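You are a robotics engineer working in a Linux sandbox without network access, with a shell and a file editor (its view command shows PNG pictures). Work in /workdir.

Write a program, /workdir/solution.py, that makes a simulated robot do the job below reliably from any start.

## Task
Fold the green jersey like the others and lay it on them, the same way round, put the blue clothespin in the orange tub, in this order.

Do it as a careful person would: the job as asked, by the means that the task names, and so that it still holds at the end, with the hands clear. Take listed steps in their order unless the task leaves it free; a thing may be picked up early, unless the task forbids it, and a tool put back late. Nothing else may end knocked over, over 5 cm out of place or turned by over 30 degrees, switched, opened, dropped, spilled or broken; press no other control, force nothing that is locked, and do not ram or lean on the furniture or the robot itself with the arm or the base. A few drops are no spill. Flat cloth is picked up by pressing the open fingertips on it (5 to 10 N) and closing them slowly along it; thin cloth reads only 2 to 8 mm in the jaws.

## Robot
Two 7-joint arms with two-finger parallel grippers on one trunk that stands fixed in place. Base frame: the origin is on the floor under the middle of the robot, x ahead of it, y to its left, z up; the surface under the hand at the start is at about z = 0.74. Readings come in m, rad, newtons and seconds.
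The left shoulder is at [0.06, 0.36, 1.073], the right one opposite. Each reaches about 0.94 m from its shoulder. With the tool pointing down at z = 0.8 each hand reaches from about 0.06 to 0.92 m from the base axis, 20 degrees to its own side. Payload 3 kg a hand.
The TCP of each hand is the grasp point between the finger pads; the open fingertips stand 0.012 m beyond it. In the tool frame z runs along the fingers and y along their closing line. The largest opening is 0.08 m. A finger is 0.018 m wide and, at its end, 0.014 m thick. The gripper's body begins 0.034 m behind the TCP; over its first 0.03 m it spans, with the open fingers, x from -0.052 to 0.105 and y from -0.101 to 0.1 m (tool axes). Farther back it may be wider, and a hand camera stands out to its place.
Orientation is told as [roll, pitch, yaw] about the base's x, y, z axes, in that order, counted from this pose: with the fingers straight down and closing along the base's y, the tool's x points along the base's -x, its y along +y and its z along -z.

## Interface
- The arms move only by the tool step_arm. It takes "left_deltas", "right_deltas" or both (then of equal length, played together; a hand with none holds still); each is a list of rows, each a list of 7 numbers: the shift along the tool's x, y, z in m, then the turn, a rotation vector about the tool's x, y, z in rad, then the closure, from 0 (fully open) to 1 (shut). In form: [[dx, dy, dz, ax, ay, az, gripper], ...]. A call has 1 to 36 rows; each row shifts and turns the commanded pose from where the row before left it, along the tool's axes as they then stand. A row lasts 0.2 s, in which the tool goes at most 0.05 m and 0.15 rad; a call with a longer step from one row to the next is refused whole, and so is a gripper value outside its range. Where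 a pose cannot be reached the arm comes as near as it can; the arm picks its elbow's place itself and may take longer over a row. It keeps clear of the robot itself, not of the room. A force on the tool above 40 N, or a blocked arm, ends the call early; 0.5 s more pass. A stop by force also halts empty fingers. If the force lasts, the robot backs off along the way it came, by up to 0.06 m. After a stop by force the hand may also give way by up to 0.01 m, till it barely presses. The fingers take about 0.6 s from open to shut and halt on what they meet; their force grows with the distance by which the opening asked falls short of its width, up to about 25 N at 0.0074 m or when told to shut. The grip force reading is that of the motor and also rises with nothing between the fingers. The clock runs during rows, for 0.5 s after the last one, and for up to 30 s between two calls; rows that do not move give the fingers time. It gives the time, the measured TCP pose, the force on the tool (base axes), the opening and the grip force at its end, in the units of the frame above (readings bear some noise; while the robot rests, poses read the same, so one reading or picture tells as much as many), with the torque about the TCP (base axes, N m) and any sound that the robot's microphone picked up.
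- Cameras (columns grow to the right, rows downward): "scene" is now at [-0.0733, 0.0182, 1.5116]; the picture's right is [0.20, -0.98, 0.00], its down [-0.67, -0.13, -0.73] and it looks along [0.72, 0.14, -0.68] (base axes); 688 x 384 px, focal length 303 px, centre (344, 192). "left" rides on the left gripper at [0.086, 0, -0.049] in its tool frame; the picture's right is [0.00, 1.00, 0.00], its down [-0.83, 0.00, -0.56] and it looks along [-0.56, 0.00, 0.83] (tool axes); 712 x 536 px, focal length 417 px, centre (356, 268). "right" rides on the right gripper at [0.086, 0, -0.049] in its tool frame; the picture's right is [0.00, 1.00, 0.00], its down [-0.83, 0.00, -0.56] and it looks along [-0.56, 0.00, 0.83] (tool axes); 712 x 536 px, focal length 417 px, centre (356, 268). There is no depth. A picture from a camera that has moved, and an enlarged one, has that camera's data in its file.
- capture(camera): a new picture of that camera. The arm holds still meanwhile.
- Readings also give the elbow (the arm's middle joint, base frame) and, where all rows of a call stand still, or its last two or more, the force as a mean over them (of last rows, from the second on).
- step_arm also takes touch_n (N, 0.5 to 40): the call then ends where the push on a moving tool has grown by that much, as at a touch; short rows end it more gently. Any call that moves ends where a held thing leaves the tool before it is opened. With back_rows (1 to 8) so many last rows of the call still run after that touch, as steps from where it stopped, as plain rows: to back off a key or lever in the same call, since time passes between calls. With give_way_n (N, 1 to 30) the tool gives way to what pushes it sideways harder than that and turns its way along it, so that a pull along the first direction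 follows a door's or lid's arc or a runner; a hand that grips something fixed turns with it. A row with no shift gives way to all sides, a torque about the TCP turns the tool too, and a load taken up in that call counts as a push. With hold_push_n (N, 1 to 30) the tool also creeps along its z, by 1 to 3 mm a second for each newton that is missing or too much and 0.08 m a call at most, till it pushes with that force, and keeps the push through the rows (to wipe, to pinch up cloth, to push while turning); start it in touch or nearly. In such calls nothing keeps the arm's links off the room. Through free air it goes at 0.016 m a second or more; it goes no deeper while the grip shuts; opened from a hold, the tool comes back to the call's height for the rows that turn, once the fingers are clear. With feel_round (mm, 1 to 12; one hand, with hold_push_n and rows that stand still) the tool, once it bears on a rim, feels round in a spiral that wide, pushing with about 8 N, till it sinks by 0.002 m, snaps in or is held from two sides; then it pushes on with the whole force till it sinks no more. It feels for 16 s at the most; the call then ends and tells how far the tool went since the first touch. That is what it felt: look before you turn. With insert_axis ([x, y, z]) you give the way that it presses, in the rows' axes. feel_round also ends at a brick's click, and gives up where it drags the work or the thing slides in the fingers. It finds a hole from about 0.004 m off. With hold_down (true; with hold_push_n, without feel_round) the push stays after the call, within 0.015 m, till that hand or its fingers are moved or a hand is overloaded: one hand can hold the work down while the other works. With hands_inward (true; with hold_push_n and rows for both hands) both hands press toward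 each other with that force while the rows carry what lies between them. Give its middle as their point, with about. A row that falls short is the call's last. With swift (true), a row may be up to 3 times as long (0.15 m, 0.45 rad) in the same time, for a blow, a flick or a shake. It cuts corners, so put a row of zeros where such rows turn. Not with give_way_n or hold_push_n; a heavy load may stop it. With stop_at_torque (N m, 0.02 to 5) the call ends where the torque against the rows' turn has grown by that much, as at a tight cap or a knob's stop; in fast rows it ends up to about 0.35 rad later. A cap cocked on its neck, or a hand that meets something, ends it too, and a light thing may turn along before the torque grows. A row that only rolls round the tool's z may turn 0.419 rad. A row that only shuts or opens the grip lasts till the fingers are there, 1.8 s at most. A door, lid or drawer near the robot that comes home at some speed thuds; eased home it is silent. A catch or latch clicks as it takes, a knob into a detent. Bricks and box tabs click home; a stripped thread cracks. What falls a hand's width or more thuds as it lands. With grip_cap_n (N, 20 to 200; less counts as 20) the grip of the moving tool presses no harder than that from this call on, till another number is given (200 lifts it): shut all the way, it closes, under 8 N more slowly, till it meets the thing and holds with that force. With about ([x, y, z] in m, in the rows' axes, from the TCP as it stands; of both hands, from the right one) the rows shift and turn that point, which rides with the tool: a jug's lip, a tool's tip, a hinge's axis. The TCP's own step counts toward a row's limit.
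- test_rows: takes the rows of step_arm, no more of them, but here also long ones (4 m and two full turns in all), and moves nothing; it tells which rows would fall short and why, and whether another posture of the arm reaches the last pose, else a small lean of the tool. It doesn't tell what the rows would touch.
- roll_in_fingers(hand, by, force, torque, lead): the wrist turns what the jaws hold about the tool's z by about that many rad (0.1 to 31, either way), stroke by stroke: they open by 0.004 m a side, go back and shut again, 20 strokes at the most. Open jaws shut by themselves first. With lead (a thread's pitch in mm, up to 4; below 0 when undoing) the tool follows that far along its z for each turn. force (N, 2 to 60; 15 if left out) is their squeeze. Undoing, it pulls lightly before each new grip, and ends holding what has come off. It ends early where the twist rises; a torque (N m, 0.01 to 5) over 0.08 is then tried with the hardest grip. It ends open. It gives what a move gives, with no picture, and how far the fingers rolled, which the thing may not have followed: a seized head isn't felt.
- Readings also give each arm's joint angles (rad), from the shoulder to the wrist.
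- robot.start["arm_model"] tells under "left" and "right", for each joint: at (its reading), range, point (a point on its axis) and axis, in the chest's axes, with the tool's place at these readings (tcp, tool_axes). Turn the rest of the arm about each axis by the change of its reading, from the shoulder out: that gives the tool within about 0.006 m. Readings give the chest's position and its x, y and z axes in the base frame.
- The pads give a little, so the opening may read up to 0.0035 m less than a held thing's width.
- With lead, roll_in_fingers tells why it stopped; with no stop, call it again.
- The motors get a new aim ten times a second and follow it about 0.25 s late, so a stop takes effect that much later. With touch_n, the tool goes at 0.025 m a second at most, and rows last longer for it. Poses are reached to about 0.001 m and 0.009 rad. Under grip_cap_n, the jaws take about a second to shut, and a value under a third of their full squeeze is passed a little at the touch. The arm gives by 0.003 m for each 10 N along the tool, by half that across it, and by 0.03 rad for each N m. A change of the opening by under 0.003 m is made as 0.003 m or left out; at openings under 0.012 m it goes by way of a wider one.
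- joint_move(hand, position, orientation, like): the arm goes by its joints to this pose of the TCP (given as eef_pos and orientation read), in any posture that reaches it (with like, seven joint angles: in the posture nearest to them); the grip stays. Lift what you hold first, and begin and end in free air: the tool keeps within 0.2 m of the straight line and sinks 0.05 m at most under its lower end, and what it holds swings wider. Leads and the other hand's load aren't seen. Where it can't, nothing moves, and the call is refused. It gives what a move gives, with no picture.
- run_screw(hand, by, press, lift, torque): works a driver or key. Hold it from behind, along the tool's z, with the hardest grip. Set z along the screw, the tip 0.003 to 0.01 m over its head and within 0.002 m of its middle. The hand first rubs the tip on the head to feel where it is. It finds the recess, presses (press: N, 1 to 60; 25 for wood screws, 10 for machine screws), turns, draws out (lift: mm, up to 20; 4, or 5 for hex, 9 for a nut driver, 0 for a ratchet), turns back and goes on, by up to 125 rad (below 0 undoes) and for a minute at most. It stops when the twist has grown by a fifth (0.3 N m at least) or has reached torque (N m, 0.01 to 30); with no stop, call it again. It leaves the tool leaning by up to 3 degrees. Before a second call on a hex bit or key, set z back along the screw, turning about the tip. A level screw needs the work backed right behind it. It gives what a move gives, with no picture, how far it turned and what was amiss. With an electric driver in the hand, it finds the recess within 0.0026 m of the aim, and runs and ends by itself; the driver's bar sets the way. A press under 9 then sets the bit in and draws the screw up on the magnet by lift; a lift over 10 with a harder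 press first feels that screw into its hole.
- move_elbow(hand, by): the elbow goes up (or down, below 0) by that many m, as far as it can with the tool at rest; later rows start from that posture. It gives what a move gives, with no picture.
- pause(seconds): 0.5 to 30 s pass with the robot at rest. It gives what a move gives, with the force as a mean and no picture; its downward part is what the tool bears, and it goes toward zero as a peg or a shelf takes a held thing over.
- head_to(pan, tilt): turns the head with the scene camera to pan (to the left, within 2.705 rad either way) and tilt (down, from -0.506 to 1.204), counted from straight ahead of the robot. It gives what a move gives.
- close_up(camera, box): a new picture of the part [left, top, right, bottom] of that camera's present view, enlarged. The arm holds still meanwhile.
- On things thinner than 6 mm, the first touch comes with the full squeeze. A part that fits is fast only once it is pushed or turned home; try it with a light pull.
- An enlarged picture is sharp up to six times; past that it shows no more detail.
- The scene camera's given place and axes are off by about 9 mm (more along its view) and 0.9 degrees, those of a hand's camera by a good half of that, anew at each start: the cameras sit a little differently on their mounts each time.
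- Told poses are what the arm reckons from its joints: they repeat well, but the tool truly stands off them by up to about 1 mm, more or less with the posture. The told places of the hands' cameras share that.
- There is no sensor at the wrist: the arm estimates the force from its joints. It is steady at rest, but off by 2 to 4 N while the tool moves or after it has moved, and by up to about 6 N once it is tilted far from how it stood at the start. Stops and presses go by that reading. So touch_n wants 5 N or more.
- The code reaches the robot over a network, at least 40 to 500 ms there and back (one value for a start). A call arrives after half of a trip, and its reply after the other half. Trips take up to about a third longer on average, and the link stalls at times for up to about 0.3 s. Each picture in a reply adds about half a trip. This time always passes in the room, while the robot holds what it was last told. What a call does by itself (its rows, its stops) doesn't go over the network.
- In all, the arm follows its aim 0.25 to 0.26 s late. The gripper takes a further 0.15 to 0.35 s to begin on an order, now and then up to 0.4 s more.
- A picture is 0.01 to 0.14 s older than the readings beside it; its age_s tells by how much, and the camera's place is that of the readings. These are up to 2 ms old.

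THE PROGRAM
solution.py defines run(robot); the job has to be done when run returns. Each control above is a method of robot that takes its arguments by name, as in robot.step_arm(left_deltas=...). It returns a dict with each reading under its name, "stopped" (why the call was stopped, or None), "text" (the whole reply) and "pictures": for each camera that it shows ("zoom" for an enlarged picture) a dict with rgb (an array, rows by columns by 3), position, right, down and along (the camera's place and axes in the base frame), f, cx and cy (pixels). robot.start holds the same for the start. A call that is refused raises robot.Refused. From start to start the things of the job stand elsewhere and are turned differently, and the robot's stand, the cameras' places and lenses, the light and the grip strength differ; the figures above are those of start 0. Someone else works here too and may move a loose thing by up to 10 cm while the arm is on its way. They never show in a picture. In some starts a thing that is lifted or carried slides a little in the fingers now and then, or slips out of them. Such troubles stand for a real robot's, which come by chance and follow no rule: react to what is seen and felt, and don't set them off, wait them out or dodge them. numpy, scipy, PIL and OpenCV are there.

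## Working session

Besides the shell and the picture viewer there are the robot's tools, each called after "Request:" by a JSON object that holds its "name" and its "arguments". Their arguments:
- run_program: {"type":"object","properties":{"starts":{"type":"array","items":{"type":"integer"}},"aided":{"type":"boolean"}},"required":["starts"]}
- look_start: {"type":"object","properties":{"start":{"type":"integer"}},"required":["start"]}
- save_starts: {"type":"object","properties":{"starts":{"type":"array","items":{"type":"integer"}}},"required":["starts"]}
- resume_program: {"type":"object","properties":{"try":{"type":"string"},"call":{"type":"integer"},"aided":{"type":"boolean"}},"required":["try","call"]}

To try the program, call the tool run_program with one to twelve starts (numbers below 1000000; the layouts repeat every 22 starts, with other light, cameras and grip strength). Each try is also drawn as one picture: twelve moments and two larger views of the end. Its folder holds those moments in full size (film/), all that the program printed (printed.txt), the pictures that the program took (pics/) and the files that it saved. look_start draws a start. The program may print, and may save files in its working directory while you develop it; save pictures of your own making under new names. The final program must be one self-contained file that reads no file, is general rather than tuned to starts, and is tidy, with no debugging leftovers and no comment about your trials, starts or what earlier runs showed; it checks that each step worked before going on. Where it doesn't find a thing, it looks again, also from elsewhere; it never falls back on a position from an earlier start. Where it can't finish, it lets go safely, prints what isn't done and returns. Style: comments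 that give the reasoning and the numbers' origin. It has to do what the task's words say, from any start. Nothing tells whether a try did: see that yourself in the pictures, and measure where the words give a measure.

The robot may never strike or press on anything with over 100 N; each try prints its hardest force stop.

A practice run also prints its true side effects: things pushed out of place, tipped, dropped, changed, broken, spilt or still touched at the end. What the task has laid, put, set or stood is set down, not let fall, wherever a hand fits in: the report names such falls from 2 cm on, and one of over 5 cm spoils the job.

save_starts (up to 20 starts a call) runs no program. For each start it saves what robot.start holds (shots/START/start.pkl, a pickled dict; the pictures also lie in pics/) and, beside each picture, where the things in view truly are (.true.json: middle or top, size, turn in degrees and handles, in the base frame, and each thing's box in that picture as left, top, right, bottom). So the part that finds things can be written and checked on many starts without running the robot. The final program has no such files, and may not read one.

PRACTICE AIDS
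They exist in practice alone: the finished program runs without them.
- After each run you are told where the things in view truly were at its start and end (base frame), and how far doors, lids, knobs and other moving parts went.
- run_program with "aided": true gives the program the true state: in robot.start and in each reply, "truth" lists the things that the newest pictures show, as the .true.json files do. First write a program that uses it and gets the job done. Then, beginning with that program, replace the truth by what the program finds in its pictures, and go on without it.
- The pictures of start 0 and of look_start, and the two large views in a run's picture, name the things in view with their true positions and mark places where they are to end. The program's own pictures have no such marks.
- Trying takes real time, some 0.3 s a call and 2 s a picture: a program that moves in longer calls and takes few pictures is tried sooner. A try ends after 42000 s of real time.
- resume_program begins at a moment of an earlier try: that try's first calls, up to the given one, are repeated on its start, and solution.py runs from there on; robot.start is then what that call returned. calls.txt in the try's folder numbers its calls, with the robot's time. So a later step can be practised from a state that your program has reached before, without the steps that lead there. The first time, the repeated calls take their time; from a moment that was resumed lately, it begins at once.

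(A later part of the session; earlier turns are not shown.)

View /workdir/view/a.png

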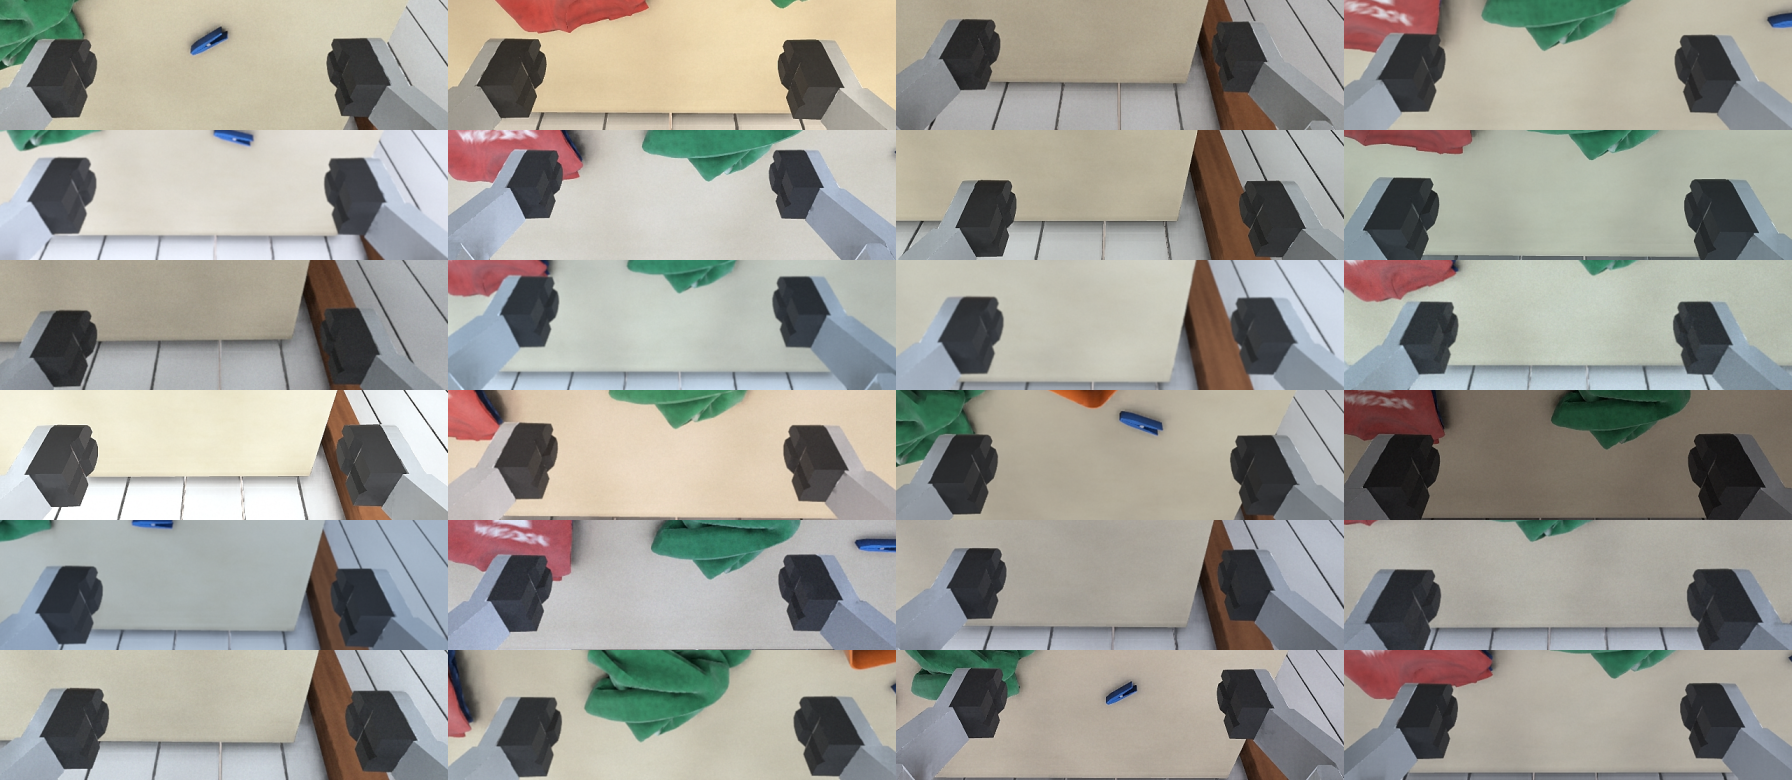

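```bash
cd /workdir && ls && cat lib.py
```

```text
__pycache__
exp6.py
lib.py
pics
runs
shots
solution.py
start0
tools
view
import time, os, json, numpy as np
from scipy.spatial.transform import Rotation as Rot
R0=np.diag([-1.,1.,-1.])
A=np.array
def rmat(rpy): return Rot.from_euler('xyz',rpy).as_matrix()@R0
def ori(head=0,tilt=0,roll=0):
    "tool leaning by tilt (deg) toward the heading head, rolled about its own z"
    return Rot.from_euler('ZY',[head,-tilt],degrees=True).as_matrix()@R0@Rot.from_euler('z',roll,degrees=True).as_matrix()
def rv2m(v):
    t=np.linalg.norm(v)
    if t<1e-12: return np.eye(3)
    k=v/t;K=A([[0,-k[2],k[1]],[k[2],0,-k[0]],[-k[1],k[0],0]])
    return np.eye(3)+np.sin(t)*K+(1-np.cos(t))*K@K
def m2rv(R): return Rot.from_matrix(R).as_rotvec()
class Kin:
    def __init__(s,m,chest=(0,0,1.073)):
        s.at=A(m['at']);s.rng=A(m['range']);s.pt=A(m['point'])+chest;s.ax=A(m['axis']);s.ax/=np.linalg.norm(s.ax,axis=1)[:,None]
        s.tcp=A(m['tcp'])+chest;u,_,v=np.linalg.svd(A(m['tool_axes']).T);s.R=u@v
    def fk(s,q):
        R=np.eye(3);t=np.zeros(3);P=[];X=[]
        for i in range(7):
            P.append(R@s.pt[i]+t);X.append(R@s.ax[i])
            r=rv2m(s.ax[i]*(q[i]-s.at[i]));t=t+R@(s.pt[i]-r@s.pt[i]);R=R@r
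        return R@s.tcp+t,R@s.R,A(P),A(X)
    def ik(s,p,R,q,n=40):
        q=A(q,float);mid=s.rng.mean(1);half=(s.rng[:,1]-s.rng[:,0])/2
        for it in range(n):
            pp,RR,P,X=s.fk(q)
            e=np.r_[p-pp,0.3*m2rv(R@RR.T)]
            J=np.r_[np.cross(X,pp-P).T,0.3*X.T]
            Ji=J.T@np.linalg.inv(J@J.T+1e-4*np.eye(6))
            u=(q-mid)/half
            dq=Ji@e
            if it<n-8: dq+=(np.eye(7)-Ji@J)@(-0.3*u**5)
            dq*=min(1,0.25/max(1e-9,abs(dq).max()))
            q=np.clip(q+dq,s.rng[:,0],s.rng[:,1])
        pp,RR,P,X=s.fk(q)
        return q,np.linalg.norm(p-pp),np.linalg.norm(m2rv(R@RR.T)),P
def project(pic,P):
    d=A(P)-pic['position'];z=d@pic['along']
    return np.stack([pic['cx']+pic['f']*(d@pic['right'])/z,pic['cy']+pic['f']*(d@pic['down'])/z],-1)
def ray(pic,uv):
    uv=A(uv,float);return A(pic['along'])+((uv[...,:1]-pic['cx'])*A(pic['right'])+(uv[...,1:]-pic['cy'])*A(pic['down']))/pic['f']
def on_plane(pic,uv,z):
    r=ray(pic,uv);return A(pic['position'])+r*((z-pic['position'][2])/r[...,2:])
def load(path):
    import cv2
    p={k:(A(v) if isinstance(v,list) else v) for k,v in json.load(open(path[:-4]+'.json')).items()}
    p['rgb']=cv2.imread(path)[...,::-1].copy();return p
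class Bot:
    def __init__(s,robot):
        s.r=robot;s.f=open('log.txt','w');s.st=robot.start;s.truth=s.st.get('truth');s.t0=time.time();s.n=0
        s.g={h:(0. if s.st[h+'_finger_gap']>0.07 else 1. if s.st[h+'_finger_gap']<0.015 else 1-s.st[h+'_finger_gap']/0.08) for h in('left','right')}
    def pose(s,h): return A(s.st[h+'_eef_pos']),rmat(s.st[h+'_orientation'])
    def call(s,name,**k):
        t=time.time();r=getattr(s.r,name)(**k);s.n+=1
        if 'left_eef_pos' in r: s.st=r
        if r.get('truth'): s.truth=r['truth']
        x=s.st;msg=f'#{s.n} {name} real {time.time()-t:.0f} t {x["t"]}'
        if name=='step_arm':
            for h in('left','right'):
                if h+'_deltas' in k: msg+=f' | {h[0]} n{len(k[h+"_deltas"])} {x[h+"_eef_pos"]} F{x[h+"_force"]} gap {x[h+"_finger_gap"]}'
            extra=[l for l in r['text'].split('\n') if not l.startswith(('t:','left_','right_','chest','head','left joints','right joints'))]
            msg+=f' {r["stopped"]} {extra}'
        s.log(msg);return r
    def log(s,*a): print(*a,file=s.f,flush=True)
    def go(s,left=None,right=None,step=0.048,turn=0.145,**k):
        """left/right: list of waypoints (p,R,g[,rows]); None keeps a value"""
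        ways={h:w for h,w in(('left',left),('right',right)) if w}
        cur={h:(*s.pose(h),s.g[h]) for h in ways};rows={h:[] for h in ways}
        for i in range(max(map(len,ways.values()))):
            nxt={};n=1
            for h,w in ways.items():
                p0,Ra,g0=cur[h];x=w[i] if i<len(w) else (None,None,None)
                nxt[h]=(p0 if x[0] is None else A(x[0],float),Ra if x[1] is None else x[1],g0 if x[2] is None else x[2])
                n=max(n,int(np.ceil(np.linalg.norm(nxt[h][0]-p0)/step)),int(np.ceil(np.linalg.norm(m2rv(Ra.T@nxt[h][1]))/turn)),x[3] if len(x)>3 else 1)
            for h in ways:
                p0,R,g0=cur[h];p1,Rb,g1=nxt[h];rv=m2rv(R.T@Rb)/n
                for j in range(n):
                    rows[h].append([float(v) for v in(*(R.T@(p1-p0)/n),*rv,g0+(g1-g0)*(j+1)/n)]);R=R@rv2m(rv)
            cur=nxt
        N=len(rows[h])
        for a in range(0,N,36):
            r=s.call('step_arm',**{h+'_deltas':rows[h][a:a+36] for h in ways},**k)
            if r['stopped']: break
        for h in ways: s.g[h]=cur[h][2]
        return r
    def jersey(s):
        for t in s.truth or []:
            if t['name'].startswith('green'): return t
    def cap(s,c,box=None):
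        r=s.call('capture',camera=c) if box is None else s.call('close_up',camera=c,box=box)
        j=s.jersey()
        if j: s.log('   J',{k:j[k] for k in('own_corners','neck','top_z','lies_open')})
        return r['pictures'][c if box is None else 'zoom']
import cv2
def unit(v): v=A(v,float);return v/max(1e-9,np.linalg.norm(v))
def lean(yaw,tilt=0,toward=None):
    toward=yaw if toward is None else toward
    return ori(toward,tilt,toward-yaw)
SH={'left':A([0.06,0.36,1.073]),'right':A([0.06,-0.36,1.073])}
def stretch(h,p,R):
    z=R[:,2];d=SH[h]-(A(p,float)-0.207*z);n=d-(d@z)*z
    return np.hypot(d@z,np.linalg.norm(n)-0.088)
def bearing(h,p): return np.degrees(np.arctan2(p[1]-SH[h][1],p[0]-SH[h][0]))
def reach(h,p,yaw,tilt=0,lim=0.70):
    "least lean away from the shoulder that reaches p"
    for t in np.arange(tilt,86,2.):
        R=lean(yaw,t,bearing(h,p))
        if stretch(h,p,R)<lim: break
    return R
def green(rgb):
    x=cv2.cvtColor(cv2.GaussianBlur(rgb,(3,3),0),cv2.COLOR_RGB2HSV_FULL).astype(int);H=x[...,0]*360/256
    return (H>115)&(H<180)&(x[...,1]>75)&(x[...,2]>20)
RES=0.002;XS=np.arange(1.05,0.38,-RES);YS=np.arange(0.6,-0.95,-RES)
def rect(pic,z=0.745):
    P=np.stack([*np.meshgrid(XS,YS,indexing='ij'),np.full((len(XS),len(YS)),z)],-1)
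    uv=project(pic,P).astype(np.float32);uv[((P-pic['position'])@pic['along'])<0.02]=-9
    return cv2.remap(np.ascontiguousarray(pic['rgb']),uv[...,0],uv[...,1],cv2.INTER_LINEAR)
def outline(img):
    m=cv2.morphologyEx(green(img).astype(np.uint8),cv2.MORPH_OPEN,np.ones((3,3)))
    c=max(cv2.findContours(m,cv2.RETR_EXTERNAL,cv2.CHAIN_APPROX_NONE)[0],key=cv2.contourArea)[:,0]
    return np.c_[XS[c[:,1]],YS[c[:,0]]]
```

```bash
cd /workdir && cat exp6.py
```

```text
import sys;sys.path.insert(0,'/workdir')
from lib import *
HS=('left','right');SG={'left':1,'right':-1};OT={'left':'right','right':'left'}
Z=0.7505
def G(w): return 1-w/0.08
VAR={ # route, opening, half, carry, taper
7:('P2',0.035,'two','mid',0),29:('P2',0.025,'one','mid',0),51:('P2',0.035,'one','mid',1),73:('P2',0.03,'slide','corner',0),
95:('P4',0.035,'two','mid2',0),117:('P4',0.03,'one','mid2',1),139:('P4',0.025,'collar','mid',0),
161:('P1',0.035,'two','mid',0),183:('P1',0.03,'one','mid2',0),205:('P1',0.025,'one','mid',1),
227:('P3',0.035,'two','corner',0),249:('P3',0.03,'one','mid',0)}
def run(robot):
    b=Bot(robot);n=int(os.getcwd().split('start')[-1])
    route,w,halfmode,carry,taper=VAR[n];b.log('variant',VAR[n])
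    T={t['name']:t for t in b.truth};J=b.jersey();c=A(J['centre']);oc=A(J['own_corners']);yc=-0.06
    pile=A([0.692,-0.508]);phi=13.;tub=A([0.608,0.244]);pin=A([0.747,0.258])
    b.call('head_to',pan=-0.1,tilt=0.62)
    OC=lambda:A(b.jersey()['own_corners'])
    def both(f,hs=HS,**k): return b.go(**{h:f(h,SG[h]) for h in hs},**k)
    IN=lambda s,t=0:ori(-90*s,t,0)
    def scene(): return b.cap('scene',[144,80,544,304])
    k=[0]
    def look(hs=HS,up=True):
        both(lambda h,s:([(b.pose(h)[0]+[0,0,0.04],None,None)] if up else [])+[([0.69,yc+0.24*s,1.05],IN(s),0)],hs)
        im={h:rect(b.cap(h)) for h in hs}
        img=im[hs[0]] if len(hs)==1 else np.where((YS>yc)[None,:,None],im['left'],im['right'])
        k[0]+=1;j=int((0.6-yc-0.36)/RES);cv2.imwrite(f'top{k[0]}.png',img[35:305,j:j+360,::-1]);return outline(img)
    def zp(R,z): t=np.arccos(min(1,-R[2,2]));return z-0.012+0.012*np.cos(t)+0.009*np.sin(t)
    def pinch(P,R,w=w,z=Z):
        hs=list(P);zz={h:zp(R[h],z[h] if isinstance(z,dict) else z) for h in hs}
        both(lambda h,s:[([*P[h][:2],zz[h]+0.07],R[h],G(w)),([*P[h][:2],zz[h]+0.012],None,None,2),([*P[h][:2],zz[h]],None,None,2),(None,None,1,3),(None,None,1,2)],hs)
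    def release(hs=HS,w=0.03):
        both(lambda h,s:[(None,None,G(w),1),(None,None,None,1),(b.pose(h)[0]+[0,0,0.05],None,None,2)],hs)
    def grab(h,i,out=0.0,R=None,up=0.02,inn=0.008):
        R=ori(-90*SG[h],75,0) if R is None else R;z=R[:,2]
        def tgt():
            tip=OC()[i];ax=b.pose(OT[h])[0];r=unit([*(tip-ax)[:2],0])
            return tip+[0,0,up]+inn*z+out*r
        b.go(**{h:[(tgt()-0.1*z,R,G(0.06))]});b.cap(h);t=tgt()
        b.go(**{h:[(t,R,None,3),(None,None,1,1),(None,None,1,2)]})
    def pinchR(h,p,yaw):
        for dy in (0,15,30,45,60,75,90):
            d=(bearing(h,p)-yaw+180)%360-180;y=yaw+np.clip(d,-dy,dy)
            for t in range(0,24,3):
                R=ori(y,t)
                if stretch(h,[*p[:2],Z],R)<0.703 and stretch(h,[*p[:2],Z+0.07],R)<0.703: return R
        return R
    # ---- clear the tub and the pin
    a=np.radians(-117);e=A([np.cos(a),np.sin(a)]);wall=tub+0.0465*A([-e[1],e[0]]);R=ori(63-180+90-90,0)
    b.go(left=[([*wall,0.86],R,G(0.03)),([*wall,0.779],None,None,3),(None,None,1,1),(None,None,1,2)],grip_cap_n=20)
    b.go(left=[([*wall,0.785],None,1),([wall[0],wall[1]+0.13,0.785],None,1,6),([wall[0],wall[1]+0.13,0.779],None,1,2),(None,None,G(0.03),1),([wall[0],wall[1]+0.13,0.86],None,None)])
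    b.go(left=[([*pin,0.85],ori(-59,0),G(0.04)),([*pin,0.755],None,None,3),(None,None,1,1),(None,None,1,2)])
    b.go(left=[([*pin,0.78],None,1),([pin[0],pin[1]+0.13,0.78],None,1,4),([pin[0],pin[1]+0.13,0.756],None,1,2),(None,None,G(0.04),1),([pin[0],pin[1]+0.13,0.88],None,None)],grip_cap_n=200)
    b.call('head_to',pan=0.0,tilt=0.6)
    # ---- first grasp
    first='left' if route in('P2','P3') else 'right';second=OT[first];s1=SG[first]
    b.go(**{second:[([0.6,-0.35*s1,1.12],ori(90*s1,45,0),0),([0.66,-0.30*s1,1.12],ori(90*s1,75,0),0)]})
    d=unit((oc[3]-c)[:2]);p=oc[3][:2]-0.016*d;hd=np.degrees(np.arctan2(d[1],d[0]))-(180 if first=='left' else 0)
    R=ori(hd,0,0) if first=='left' else ori(hd-30,8,0)
    pinch({first:p},{first:R},0.045)
    b.go(**{first:[([*p,0.85],None,1),([0.66,(p[1]+0.04*s1)/2,1.1],ori(-40*s1,10,0),1),([0.66,0.04*s1,1.48],ori(-40*s1,50,0),1)]})
    b.cap('scene',[200,0,500,300]);b.cap(second)
    def hold(wd,z,x,t=0):
        both(lambda h,s:[([x,yc+s*(wd[h]-0.03),z],reach(h,[x,yc+s*wd[h],z],-90*s,t),1),([x,yc+s*wd[h],z],None,1,2)]);scene()
    def path(wd,pts,ya=None):
        both(lambda h,s:[([x,yc+s*wd[h],z],reach(h,[x,yc+s*wd[h],z],-90*s),1,r) for x,z,r in pts])
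    def away(wd,xe,z0=1.13):
        path(wd,[(0.46,z0-0.13,3),(0.55,0.88,4),(xe-0.1,0.80,6),(xe,0.768,4)])
    C='left' if route in('P2','P3') else 'right';H=OT[C];sc=SG[C]
    if route in('P3','P4'):
        r=OC()[0]-b.pose(first)[0];a=np.degrees(np.arctan2(r[1],r[0]));b.log('corner angle',a)
        turn=(-90*s1-a+180)%360-180;turn=-s1*np.clip(-s1*turn,-20,60)
        b.go(**{first:[([0.60,0.04*s1,1.40],ori(-40*s1+turn,45),1,7),(None,None,1,5)]})
        b.cap('scene',[200,0,500,300]);b.cap(second)
        r=OC()[0]-b.pose(first)[0];a=np.degrees(np.arctan2(-r[1],-r[0]));b.log('approach',a)
        grab(second,0,R=ori(s1*np.clip(s1*a,45,125),75),up=-0.003,inn=0.014)
        wd={C:0.095,H:0.22};b.go(**{first:[([0.58,0.06*s1,1.3],None,1,2)]});hold(wd,1.22,0.55,25);hold(wd,1.2,0.47,15)
    else:
        grab(second,1)
        wd={h:0.245 for h in HS}
        if route=='P2':
            hold(wd,1.14,0.72,10);path(wd,[(0.82,1.07,2),(0.62,0.86,7),(0.46,0.80,5)])
        else:
            wd={'left':0.29,'right':0.20};hold(wd,1.14,0.50,10);path(wd,[(0.47,1.02,3),(0.58,0.88,4),(0.83,0.80,7)])
        scene();release([C]);O=look([C]);S=OC()[2][:2];N=A(b.jersey()['neck'][:2]);hp=b.pose(H)[0][:2]
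        S=O[np.argmin(np.linalg.norm(O-S,axis=1))];dist=0.125 if route=='P2' else 0.20
        cand=O[abs(np.linalg.norm(O-S,axis=1)-dist)<0.003];q=cand[np.argmax(np.linalg.norm(cand-hp,axis=1)-np.linalg.norm(cand-N,axis=1))]
        e=unit(q-hp);q=q-0.016*e;yaw=np.degrees(np.arctan2(-e[1],-e[0]));b.log('shoulder',q,S,yaw)
        yaw=(yaw+90*sc+180)%360-180-90*sc
        pinch({C:q},{C:pinchR(C,q,yaw)})
        wd={H:0.22,C:0.165 if route=='P2' else 0.20}
        m=(q+hp)/2
        b.go(**{C:[([*q,0.83],None,1,2),([0.62,yc+sc*0.08,1.0],reach(C,[0.62,yc+sc*0.08,1.0],-90*sc),1)],H:[(None,None,1,2),([0.58,yc-sc*0.24,1.0],IN(-sc),1)]})
        hold(wd,1.2,0.47,10)
    if route=='P1':
        path(wd,[(0.46,1.0,4),(0.55,0.90,4),(0.78,0.85,7)])
        b.go(**{C:[([0.85,yc+sc*wd[C],0.785],reach(C,[0.85,yc+sc*wd[C],0.785],-90*sc),1,3),([0.855,yc+sc*wd[C],0.77],None,1,3),(None,None,1,2)],
                H:[([0.87,yc-sc*0.22,0.82],reach(H,[0.87,yc-sc*0.22,0.82],90*sc),1,3),([0.83,yc-sc*0.22,0.80],None,1,3),([0.80,yc-sc*0.22,0.772],None,1,2)]})
    elif route=='P3':
        path(wd,[(0.46,1.08,4),(0.55,0.96,4),(0.76,0.90,7)])
        b.go(**{C:[([0.86,yc+sc*0.10,0.89],reach(C,[0.86,yc+sc*0.10,0.89],-90*sc),1,3),([0.79,yc+sc*0.10,0.85],None,1,3),([0.70,yc+sc*0.10,0.775],lean(-90*sc),1,4)],
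                H:[([0.87,yc-sc*0.22,0.82],reach(H,[0.87,yc-sc*0.22,0.82],90*sc),1,3),([0.83,yc-sc*0.22,0.80],None,1,3),([0.80,yc-sc*0.22,0.772],None,1,4)]})
    else:
        if route=='P2': away(wd,0.845)
        else:
            path(wd,[(0.46,1.0,4),(0.55,0.88,4),(0.74,0.80,6)])
            b.go(**{C:[([0.86,yc+sc*0.10,0.79],reach(C,[0.86,yc+sc*0.10,0.79],-90*sc),1,4)],H:[([0.81,yc-sc*0.22,0.77],reach(H,[0.81,yc-sc*0.22,0.77],90*sc),1,4)]})
        scene();release();O=look()
        o=OC()[:2,:2];hn,hf=o[np.argsort(o[:,0])];N=A(b.jersey()['neck'][:2]);m=(hn+hf)/2;ev=unit(N-m);eu=A([ev[1],-ev[0]])*sc
        u=(O-m)@eu;v=(O-m)@ev;line=-0.102 if not taper else -0.102
        sel=abs(u-line)<0.004;v0,v1=v[sel].min(),v[sel].max();b.log('mountain',m,ev,v0,v1)
        lh=line+(0.018 if taper else 0);lc=line-(0.006 if taper else 0)
        P={H:m+lh*eu+(v0+0.013)*ev,C:m+lc*eu+(v1-0.018)*ev};ya=np.degrees(np.arctan2(ev[1],ev[0]))-90*sc
        pinch(P,{h:ori(-90*SG[h]+ya,0) for h in HS})
        L=np.linalg.norm(P[H]-P[C]);wd={H:0.222,C:L-0.222}
        both(lambda h,s:[([P[h][0]-0.02,P[h][1],0.83],None,1,3),([0.5,yc+s*wd[h],1.0],IN(s),1,5),([0.47,yc+s*wd[h],1.16],IN(s),1,4)]);scene()
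        away(wd,0.86)
    scene();release();O=look()
    # ---- near flap
    def fit(O,side,lo,hi):
        ys=np.arange(lo,hi,0.01);xs=[(max if side>0 else min)(O[abs(O[:,1]-y)<0.003,0]) for y in ys];return np.polyfit(ys,xs,1)
    y0,y1=O[:,1].min(),O[:,1].max();f=fit(O,1,y0+0.06,y1-0.07)
    ev=unit([f[0],1])*sc;eu=A([ev[1],-ev[0]])*sc;org=A([np.polyval(f,yc),yc])
    u=(O-org)@eu;v=(O-org)@ev;i=np.argmin(u+v);hc=A([u[i],v[i]]);b.log('near corner',hc,f)
    Wh=0.205-(0.035 if taper else 0);Wc=0.205+(0.005 if taper else 0)
    us=max(u.min()+0.02,(0.535-org[0]));sel=abs(u-us)<0.004;vs=(v[sel].min()+v[sel].max())/2 if sel.any() else hc[1]+0.35
    sel=sel&(v>hc[1]+0.2);vs=(v[sel].min()+v[sel].max())/2 if sel.any() else vs
    uv={H:hc+[0.012,0.016],C:A([us,vs])};F=lambda u,v:org+u*eu+v*ev;b.log('flap',uv)
    pinch({h:F(*uv[h]) for h in HS},{h:IN(SG[h]) for h in HS})
    drag=0 if halfmode=='slide' else org[0]-0.745
    if drag: both(lambda h,s:[([*F(uv[h][0]-0.01,uv[h][1]),0.77],None,1,2),([*F(uv[h][0]-drag,uv[h][1]),0.772],None,1,6)])
    def arc(h,s):
        line=-(Wh if h==H else Wc);r=line-uv[h][0];line-=drag;W=[]
        for a in np.radians([40,75,105,140]): W.append(([*F(line-r*np.cos(a),uv[h][1]),0.757+max(0.03,0.8*r*np.sin(a))],None,1,2))
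        return W+[([*F(line+r-0.012,uv[h][1]),0.772],None,1,2)]
    both(arc);scene();release();O=look()
    # ---- half fold
    y0,y1=O[:,1].min(),O[:,1].max();f=(fit(O,1,y0+0.05,y1-0.06)+fit(O,-1,y0+0.05,y1-0.06))/2
    ev=unit([f[0],1])*sc;eu=A([ev[1],-ev[0]])*sc;org=A([np.polyval(f,yc),yc]);F=lambda u,v:org+u*eu+v*ev
    u=(O-org)@eu;v=(O-org)@ev;v0=np.percentile(v[(abs(u)<0.07)&(v<0)],50);v1=v.max();hw=np.abs(u[(v>v0+0.03)&(v<v0+0.08)]).mean()
    b.log('strip',org,ev,v0,v1,hw);yaw=np.degrees(np.arctan2(ev[1],ev[0]))-90*sc
    def roll(va,vb,hgt=0.19):
        m=(va+vb)/2;r=(vb-va)/2
        return [(m-r*np.cos(a),0.757+max(0.02,hgt*np.sin(a))) for a in np.radians([15,35,55,72,90,108,125,145,162])]+[(vb,0.775)]
    park=lambda h:b.go(**{h:[([0.5,0.42*SG[h],1.05],None,None)]})
    if halfmode=='two':
        uu={C:-hw+0.028,H:hw-0.028};P={h:F(uu[h],v0+0.016) for h in HS}
        R={C:ori(-45*sc,22),H:ori(135*sc,0)};pinch(P,R,z=0.752)
        both(lambda h,s:[([*F(uu[h],v0+0.03),0.83],None,1,3),([*F(uu[h],v0+0.02),1.0],None,1,6)])
        scene();v1=(A(b.jersey()['neck'][:2])-org)@ev+0.025;b.log('collar now',v1)
        both(lambda h,s:[([*F(uu[h],v0+0.02+(v1-0.025-v0-0.02)*a),z],(reach(h,[*F(uu[h],v1),0.78],135*sc if h==H else -45*sc,0 if h==H else 15) if a>0.4 else None),1,3) for a,z in((0.25,0.96),(0.5,0.91),(0.8,0.84),(1,0.775))])
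        scene();release()
    elif halfmode=='slide':
        park(C);p=F(0,v0+0.014);pinch({H:p},{H:ori(yaw+(0 if H=='right' else 0),0)})
        b.go(**{H:[([*F(0,v0+0.03),0.83],None,1,3),([*F(0,v0+0.02),1.0],None,1,6)]})
        scene();v1=(A(b.jersey()['neck'][:2])-org)@ev+0.025;b.log('collar now',v1)
        b.go(**{H:[([*F(0,v0+0.02+(v1-0.025-v0-0.02)*a),z],reach(H,[*F(0,v1),0.78],yaw),1,3) for a,z in((0.25,0.96),(0.5,0.91),(0.8,0.84),(1,0.775))]})
        scene();release([H])
    else:
        h=H if halfmode=='one' else C;park(OT[h]);va,vb=(v0+0.014,v1-0.025) if halfmode=='one' else (v1-0.035,v0+0.03)
        if h=='left' and F(0,min(va*sc,vb*sc)*sc)[1]<-0.2: h='right';b.go(left=[([0.5,0.42,1.05],None,None)])
        ya=yaw+(90 if h=='right' else -90) if taper else yaw
        pinch({h:F(0,va)},{h:pinchR(h,F(0,va),ya)},0.045 if taper else w,0.752 if taper else Z)
        b.go(**{h:[([*F(0,v),z],reach(h,[*F(0,v),z],ya),1,2) for v,z in roll(va,vb)]});scene();release([h])
    O=look()
    # ---- carry
    sd=-1 if halfmode=='collar' else 1
    u=(O-org)@eu;v=(O-org)@ev*sd;v0=np.median(v[(abs(u)<0.06)&(v<v.mean())]);v1=np.median(v[(abs(u)<0.08)&(v>v.mean())]);sel=(v>v0+0.02)&(v<v0+0.1);um=(u[sel].max()+u[sel].min())/2
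    b.log('bundle',v0,v1,um,u[sel].max()-u[sel].min());park('left')
    uo=0.085 if carry=='corner' else 0
    p=F(um-uo,sd*(v0+(0.012 if carry!='mid2' else 0.02)));body=np.degrees(np.arctan2(sd*ev[1],sd*ev[0]))
    face=body+180 if sd>0 else body  # where the print faces once it hangs
    y1=phi+90;y0=y1-((phi-face+180)%360-180)
    pinch({'right':p},{'right':lean(y0,0) if stretch('right',[*p,Z],lean(y0))<0.703 else pinchR('right',p,y0)},0.04 if carry!='mid2' else 0.065,0.753)
    q=p+0.06*sd*ev
    b.go(right=[([*(p+0.01*sd*ev),0.82],None,1,3),([*q,1.04],reach('right',[*q,1.04],y0),1,7),([0.66,-0.25,1.07],lean(y1),1,8),(None,None,1,2)]);scene()
    e=A([np.cos(np.radians(phi)),np.sin(np.radians(phi))]);side=A([-e[1],e[0]])*uo*(-sc)
    W=[([*(pile+side+e*a),z],r) for a,z,r in((0.14,1.06,3),(0.135,1.01,3),(0.0,0.885,6),(-0.108,0.80,5))]
    b.go(right=[(q,reach('right',q,y1,20),1,r) for q,r in W]);release(['right'],0.04)
    b.go(right=[([pile[0]-0.16,pile[1],1.08],ori(0,0,180),0)]);b.cap('right');b.go(right=[([pile[0],pile[1]-0.15,1.08],IN(-1),0)]);pic=b.cap('right')
    j=int((0.6-pile[1]-0.36)/RES);cv2.imwrite('top9.png',rect(pic,0.79)[35:305,j:j+360,::-1])
    b.log('end',time.time())
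```

```bash
cd /workdir && ls runs runs/006_start7 runs/006_start7/pics runs/006_start7/film shots/0 shots/0/* | head -150; cat tools/*.py; cat /tmp/fake.py
```

```text
shots/0/start.pkl

runs:
003_start0
004_start0
004_start17
004_start19
004_start4
005_start0
005_start1
005_start11
005_start17
005_start19
005_start22
005_start26
005_start33
005_start39
005_start4
005_start41
005_start48
006_start117
006_start139
006_start161
006_start183
006_start205
006_start227
006_start249
006_start29
006_start51
006_start7
006_start73
006_start95
007_start117
007_start139
007_start161
007_start183
007_start205
007_start29
007_start51
007_start7
007_start73
007_start95

runs/006_start7:
calls.txt
film
film.png
log.txt
pics
printed.txt
solution.py
top1.png
top2.png
top3.png
top4.png
top5.png
top9.png

runs/006_start7/film:
00_0s.png
01_17s.png
02_36s.png
03_42s.png
04_57s.png
05_77s.png
06_88s.png
07_106s.png
08_131s.png
09_140s.png
10_161s.png
11_180s.png

runs/006_start7/pics:
000_left.json
000_left.png
000_right.json
000_right.png
000_scene.json
000_scene.png
014_zoom.json
014_zoom.png
015_right.json
015_right.png
018_right.json
018_right.png
022_zoom.json
022_zoom.png
025_zoom.json
025_zoom.png
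028_left.json
028_left.png
034_zoom.json
034_zoom.png
037_zoom.json
037_zoom.png
040_left.json
040_left.png
042_right.json
042_right.png
046_zoom.json
046_zoom.png
049_zoom.json
049_zoom.png
052_left.json
052_left.png
053_right.json
053_right.png
058_zoom.json
058_zoom.png
062_left.json
062_left.png
063_right.json
063_right.png
067_zoom.json
067_zoom.png
069_zoom.json
069_zoom.png
072_left.json
072_left.png
073_right.json
073_right.png
079_zoom.json
079_zoom.png
084_right.json
084_right.png
086_right.json
086_right.png

shots/0:
pics
start.pkl

shots/0/pics:
000_left.json
000_left.png
000_left.true.json
000_right.json
000_right.png
000_right.true.json
000_scene.json
000_scene.png
000_scene.true.json
import sys,re
for r in sys.argv[2:]:
    print('==',r)
    for l in open(f'/workdir/runs/{r}/log.txt'):
        if l.startswith('   J') or 'capture' in l or 'close_up' in l: continue
        l=re.sub(r'(\d\.\d{3})\d+',r'\1',l.strip()).replace('step_arm ','').replace(' None []','').replace(', ',',')
        if sys.argv[1]=='a' or not l.startswith('#') or re.search(r'gap 0\.00?( |$)|short|stopped|clear|left the',l): print(l[:330])
import sys,cv2,numpy as np
def mont(ims,cols,out,scale=1.0,labels=None):
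    L=[]
    for i,im in enumerate(ims):
        if isinstance(im,str):
            lab=im[-28:]; im=cv2.imread(im)
        else: lab=''
        if labels: lab=labels[i]
        if im.ndim==2: im=cv2.cvtColor(im,cv2.COLOR_GRAY2BGR)
        im=cv2.resize(im,None,fx=scale,fy=scale,interpolation=cv2.INTER_AREA)
        cv2.putText(im,str(lab),(3,14),0,0.45,(0,0,0),3);cv2.putText(im,str(lab),(3,14),0,0.45,(0,255,255),1)
        L.append(im)
    h=max(i.shape[0] for i in L);w=max(i.shape[1] for i in L)
    rows=(len(L)+cols-1)//cols
    M=np.zeros((rows*h,cols*w,3),np.uint8)
    for i,im in enumerate(L):
        M[i//cols*h:i//cols*h+im.shape[0],i%cols*w:i%cols*w+im.shape[1]]=im
    cv2.imwrite(out,M)
if __name__=='__main__':
    mont(sys.argv[4:],int(sys.argv[2]),sys.argv[1],float(sys.argv[3]))
"""seq.py out cols kinds run... : top-down (rectified) hand views / zoom views in order"""
import sys,glob,os;sys.path.insert(0,'/workdir');sys.path.insert(0,'/workdir/tools')
from lib import *
from mont import mont
import cv2
def top(pic,x0=0.42,x1=1.02,yc=0,w=0.66,res=0.002,z=0.745):
    xs=np.arange(x1,x0,-res);ys=np.arange(yc+w/2,yc-w/2,-res)
    P=np.stack([*np.meshgrid(xs,ys,indexing='ij'),np.full((len(xs),len(ys)),z)],-1)
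    uv=project(pic,P).astype(np.float32)
    return cv2.remap(pic['rgb'][...,::-1].copy(),uv[...,0],uv[...,1],cv2.INTER_LINEAR)
if __name__=='__main__':
    ims=[];labs=[]
    for r in sys.argv[4:]:
        for f in sorted(glob.glob(f'/workdir/runs/{r}/pics/*.png')):
            k=os.path.basename(f)[4:-4];n=int(os.path.basename(f)[:3])
            if n==0: continue
            p=load(f)
            if k=='right' and 't' in sys.argv[3] and p['along'][2]<-0.7:
                ims.append(top(p,yc=p['position'][1]+0.286));labs.append(f'{r} {n}')
            if k=='zoom' and 'z' in sys.argv[3]:
                im=p['rgb'][...,::-1];h,w=im.shape[:2];im=im[:,w//2-211:w//2+211];ims.append(cv2.resize(im,(330,300),interpolation=cv2.INTER_AREA));labs.append(f'{r} {n}')
    mont(ims,int(sys.argv[2]),sys.argv[1],1,labs)
"""tops.py out scale run... : one row per run with its top*.png"""
import sys,glob;sys.path.insert(0,'/workdir/tools')
from mont import mont
import numpy as np
R=[sorted(glob.glob(f'/workdir/runs/{r}/top*.png')) for r in sys.argv[3:]];n=max(map(len,R));ims=[];labs=[]
for r,fs in zip(sys.argv[3:],R):
    ims+=fs+[np.zeros((10,10,3),np.uint8)]*(n-len(fs));labs+=[r[9:]+' '+f.split('/')[-1][3:-4] for f in fs]+['']*(n-len(fs))
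mont(ims,n,sys.argv[1],float(sys.argv[2]),labs)
import sys,os;sys.path.insert(0,'/workdir')
from lib import *
import lib,pickle,copy
SHAPE=A([(-.172,0),(.172,0),(.178,.27),(.22,.26),(.27,.335),(.15,.43),(.057,.475),(0,.455),(-.057,.475),(-.15,.43),(-.27,.335),(-.22,.26),(-.178,.27)])
def dense(P): return np.concatenate([np.linspace(a,b,int(np.linalg.norm(a-b)/0.002)+2) for a,b in zip(P,np.roll(P,-1,0))])
class Fake:
    def __init__(s,n):
        n0=n;n=int(n)%22;s.start=pickle.load(open(f'/workdir/shots/{n}/start.pkl','rb'));s.start['truth']=json.load(open(f'/workdir/shots/{n}/pics/000_scene.true.json'))['things']
        s.s=copy.deepcopy(s.start);s.K={h:Kin(s.start['arm_model'][h]) for h in('left','right')};s.q={h:s.K[h].at for h in s.K};s.w=0
        for h in s.K: s.K[h].rng[3,0]=0.52
        s.route=solution.VAR[int(n0)][0];s.half=solution.VAR[int(n0)][2];s.sc=1 if s.route in('P2','P3') else -1;s.k=0
        s.seq={'P1':'dfsb','P2':'dufsb','P3':'fsb','P4':'ufsb'}[s.route];solution.outline=s.outline
    def outline(s,img):
        k=s.seq[s.k];s.k+=1;J=s.s['truth'][0];sc=s.sc;x0=0.76 if s.half=='slide' else 0.64
        T=lambda P,x:np.c_[x+P[:,0],-0.06+sc*(P[:,1]-0.235)]
        if k=='d':
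            P=A([(153,238),(235,157),(333,125),(485,107),(500,196),(470,213),(575,420),(60,420)])*0.001;P=np.c_[0.42-P[:,1],0.32-P[:,0]]
            P=P+[0.46,-0.06] if sc>0 else -P+[0.83,-0.015]
            J['own_corners'][2]=[*P[3],.74];J['neck']=[*((P[0]+P[1])/2),.74]
        if k=='u': P=T(SHAPE,0.68);J['own_corners'][:2]=[[*P[0],.74],[*P[1],.74]];J['neck']=[*P[7],.74]
        if k=='f': P=SHAPE.copy();P[:,0]=np.minimum(P[:,0],.105);P=T(P,0.755)
        if k=='s': P=SHAPE.copy();P[:,0]=np.clip(P[:,0],-.105,.105);P=T(P,x0);J['neck']=[x0,-0.06+sc*0.03,.74]
        if k=='b':
            a={'one':.235,'collar':0}.get(s.half,0.05);P=T(A([(-.105,a),(.105,a),(.105,a+.24),(-.105,a+.24)]),x0)
        return dense(P)
    def step_arm(s,**k):
        for h in('left','right'):
            if h+'_deltas' not in k: continue
            p=A(s.s[h+'_eef_pos']);R=rmat(s.s[h+'_orientation']);bad=0
            for r in k[h+'_deltas']:
                assert np.linalg.norm(r[:3])<=0.05 and np.linalg.norm(r[3:6])<=0.15 and 0<=r[6]<=1
                p=p+R@r[:3];R=R@rv2m(A(r[3:6]));s.q[h],e,a,_=s.K[h].ik(p,R,s.q[h],12)
                if max(e,a*0.1)>bad: bad=max(e,a*0.1);pb=p;qb=s.q[h]
            s.w+=bad>0.004
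            if bad>0.004 and s.w<4: print(os.getcwd()[5:],'!! unreachable',h,round(bad,3),pb.round(2),qb.round(1),'line',[f.lineno for f in __import__('traceback').extract_stack() if f.name=='run'])
            s.s[h+'_eef_pos']=p.round(3).tolist();s.s[h+'_orientation']=Rot.from_matrix(R@R0).as_euler('xyz').round(3).tolist();s.s[h+'_joint angles']=s.q[h]
        s.s['t']=round(s.s['t']+0.2*len(k.get('left_deltas') or k['right_deltas'])+0.7,1);s.s['text']=''
        J=s.s['truth'][0]
        for h in('left','right'):
            p=A(s.s[h+'_eef_pos'])
            if p[2]>1.39: J['own_corners']=[(p+v).tolist() for v in([0.05,-0.05*np.sign(p[1]),-.36],[0,0.0,-.53],[0,-.05,-.47],[0,0,0])]
        return s.s
    def capture(s,camera): return s.s
    def close_up(s,camera,box): s.s['pictures']['zoom']=s.s['pictures']['scene'];return s.s
    def __getattr__(s,n): return lambda **k:s.s
import solution
for n in sys.argv[1:]:
    os.makedirs(f'/tmp/start{n}',exist_ok=True);os.chdir(f'/tmp/start{n}');solution.run(Fake(n))
    print(n,[l for l in open('log.txt') if l[0]=='#'][-1][:40].strip())
```

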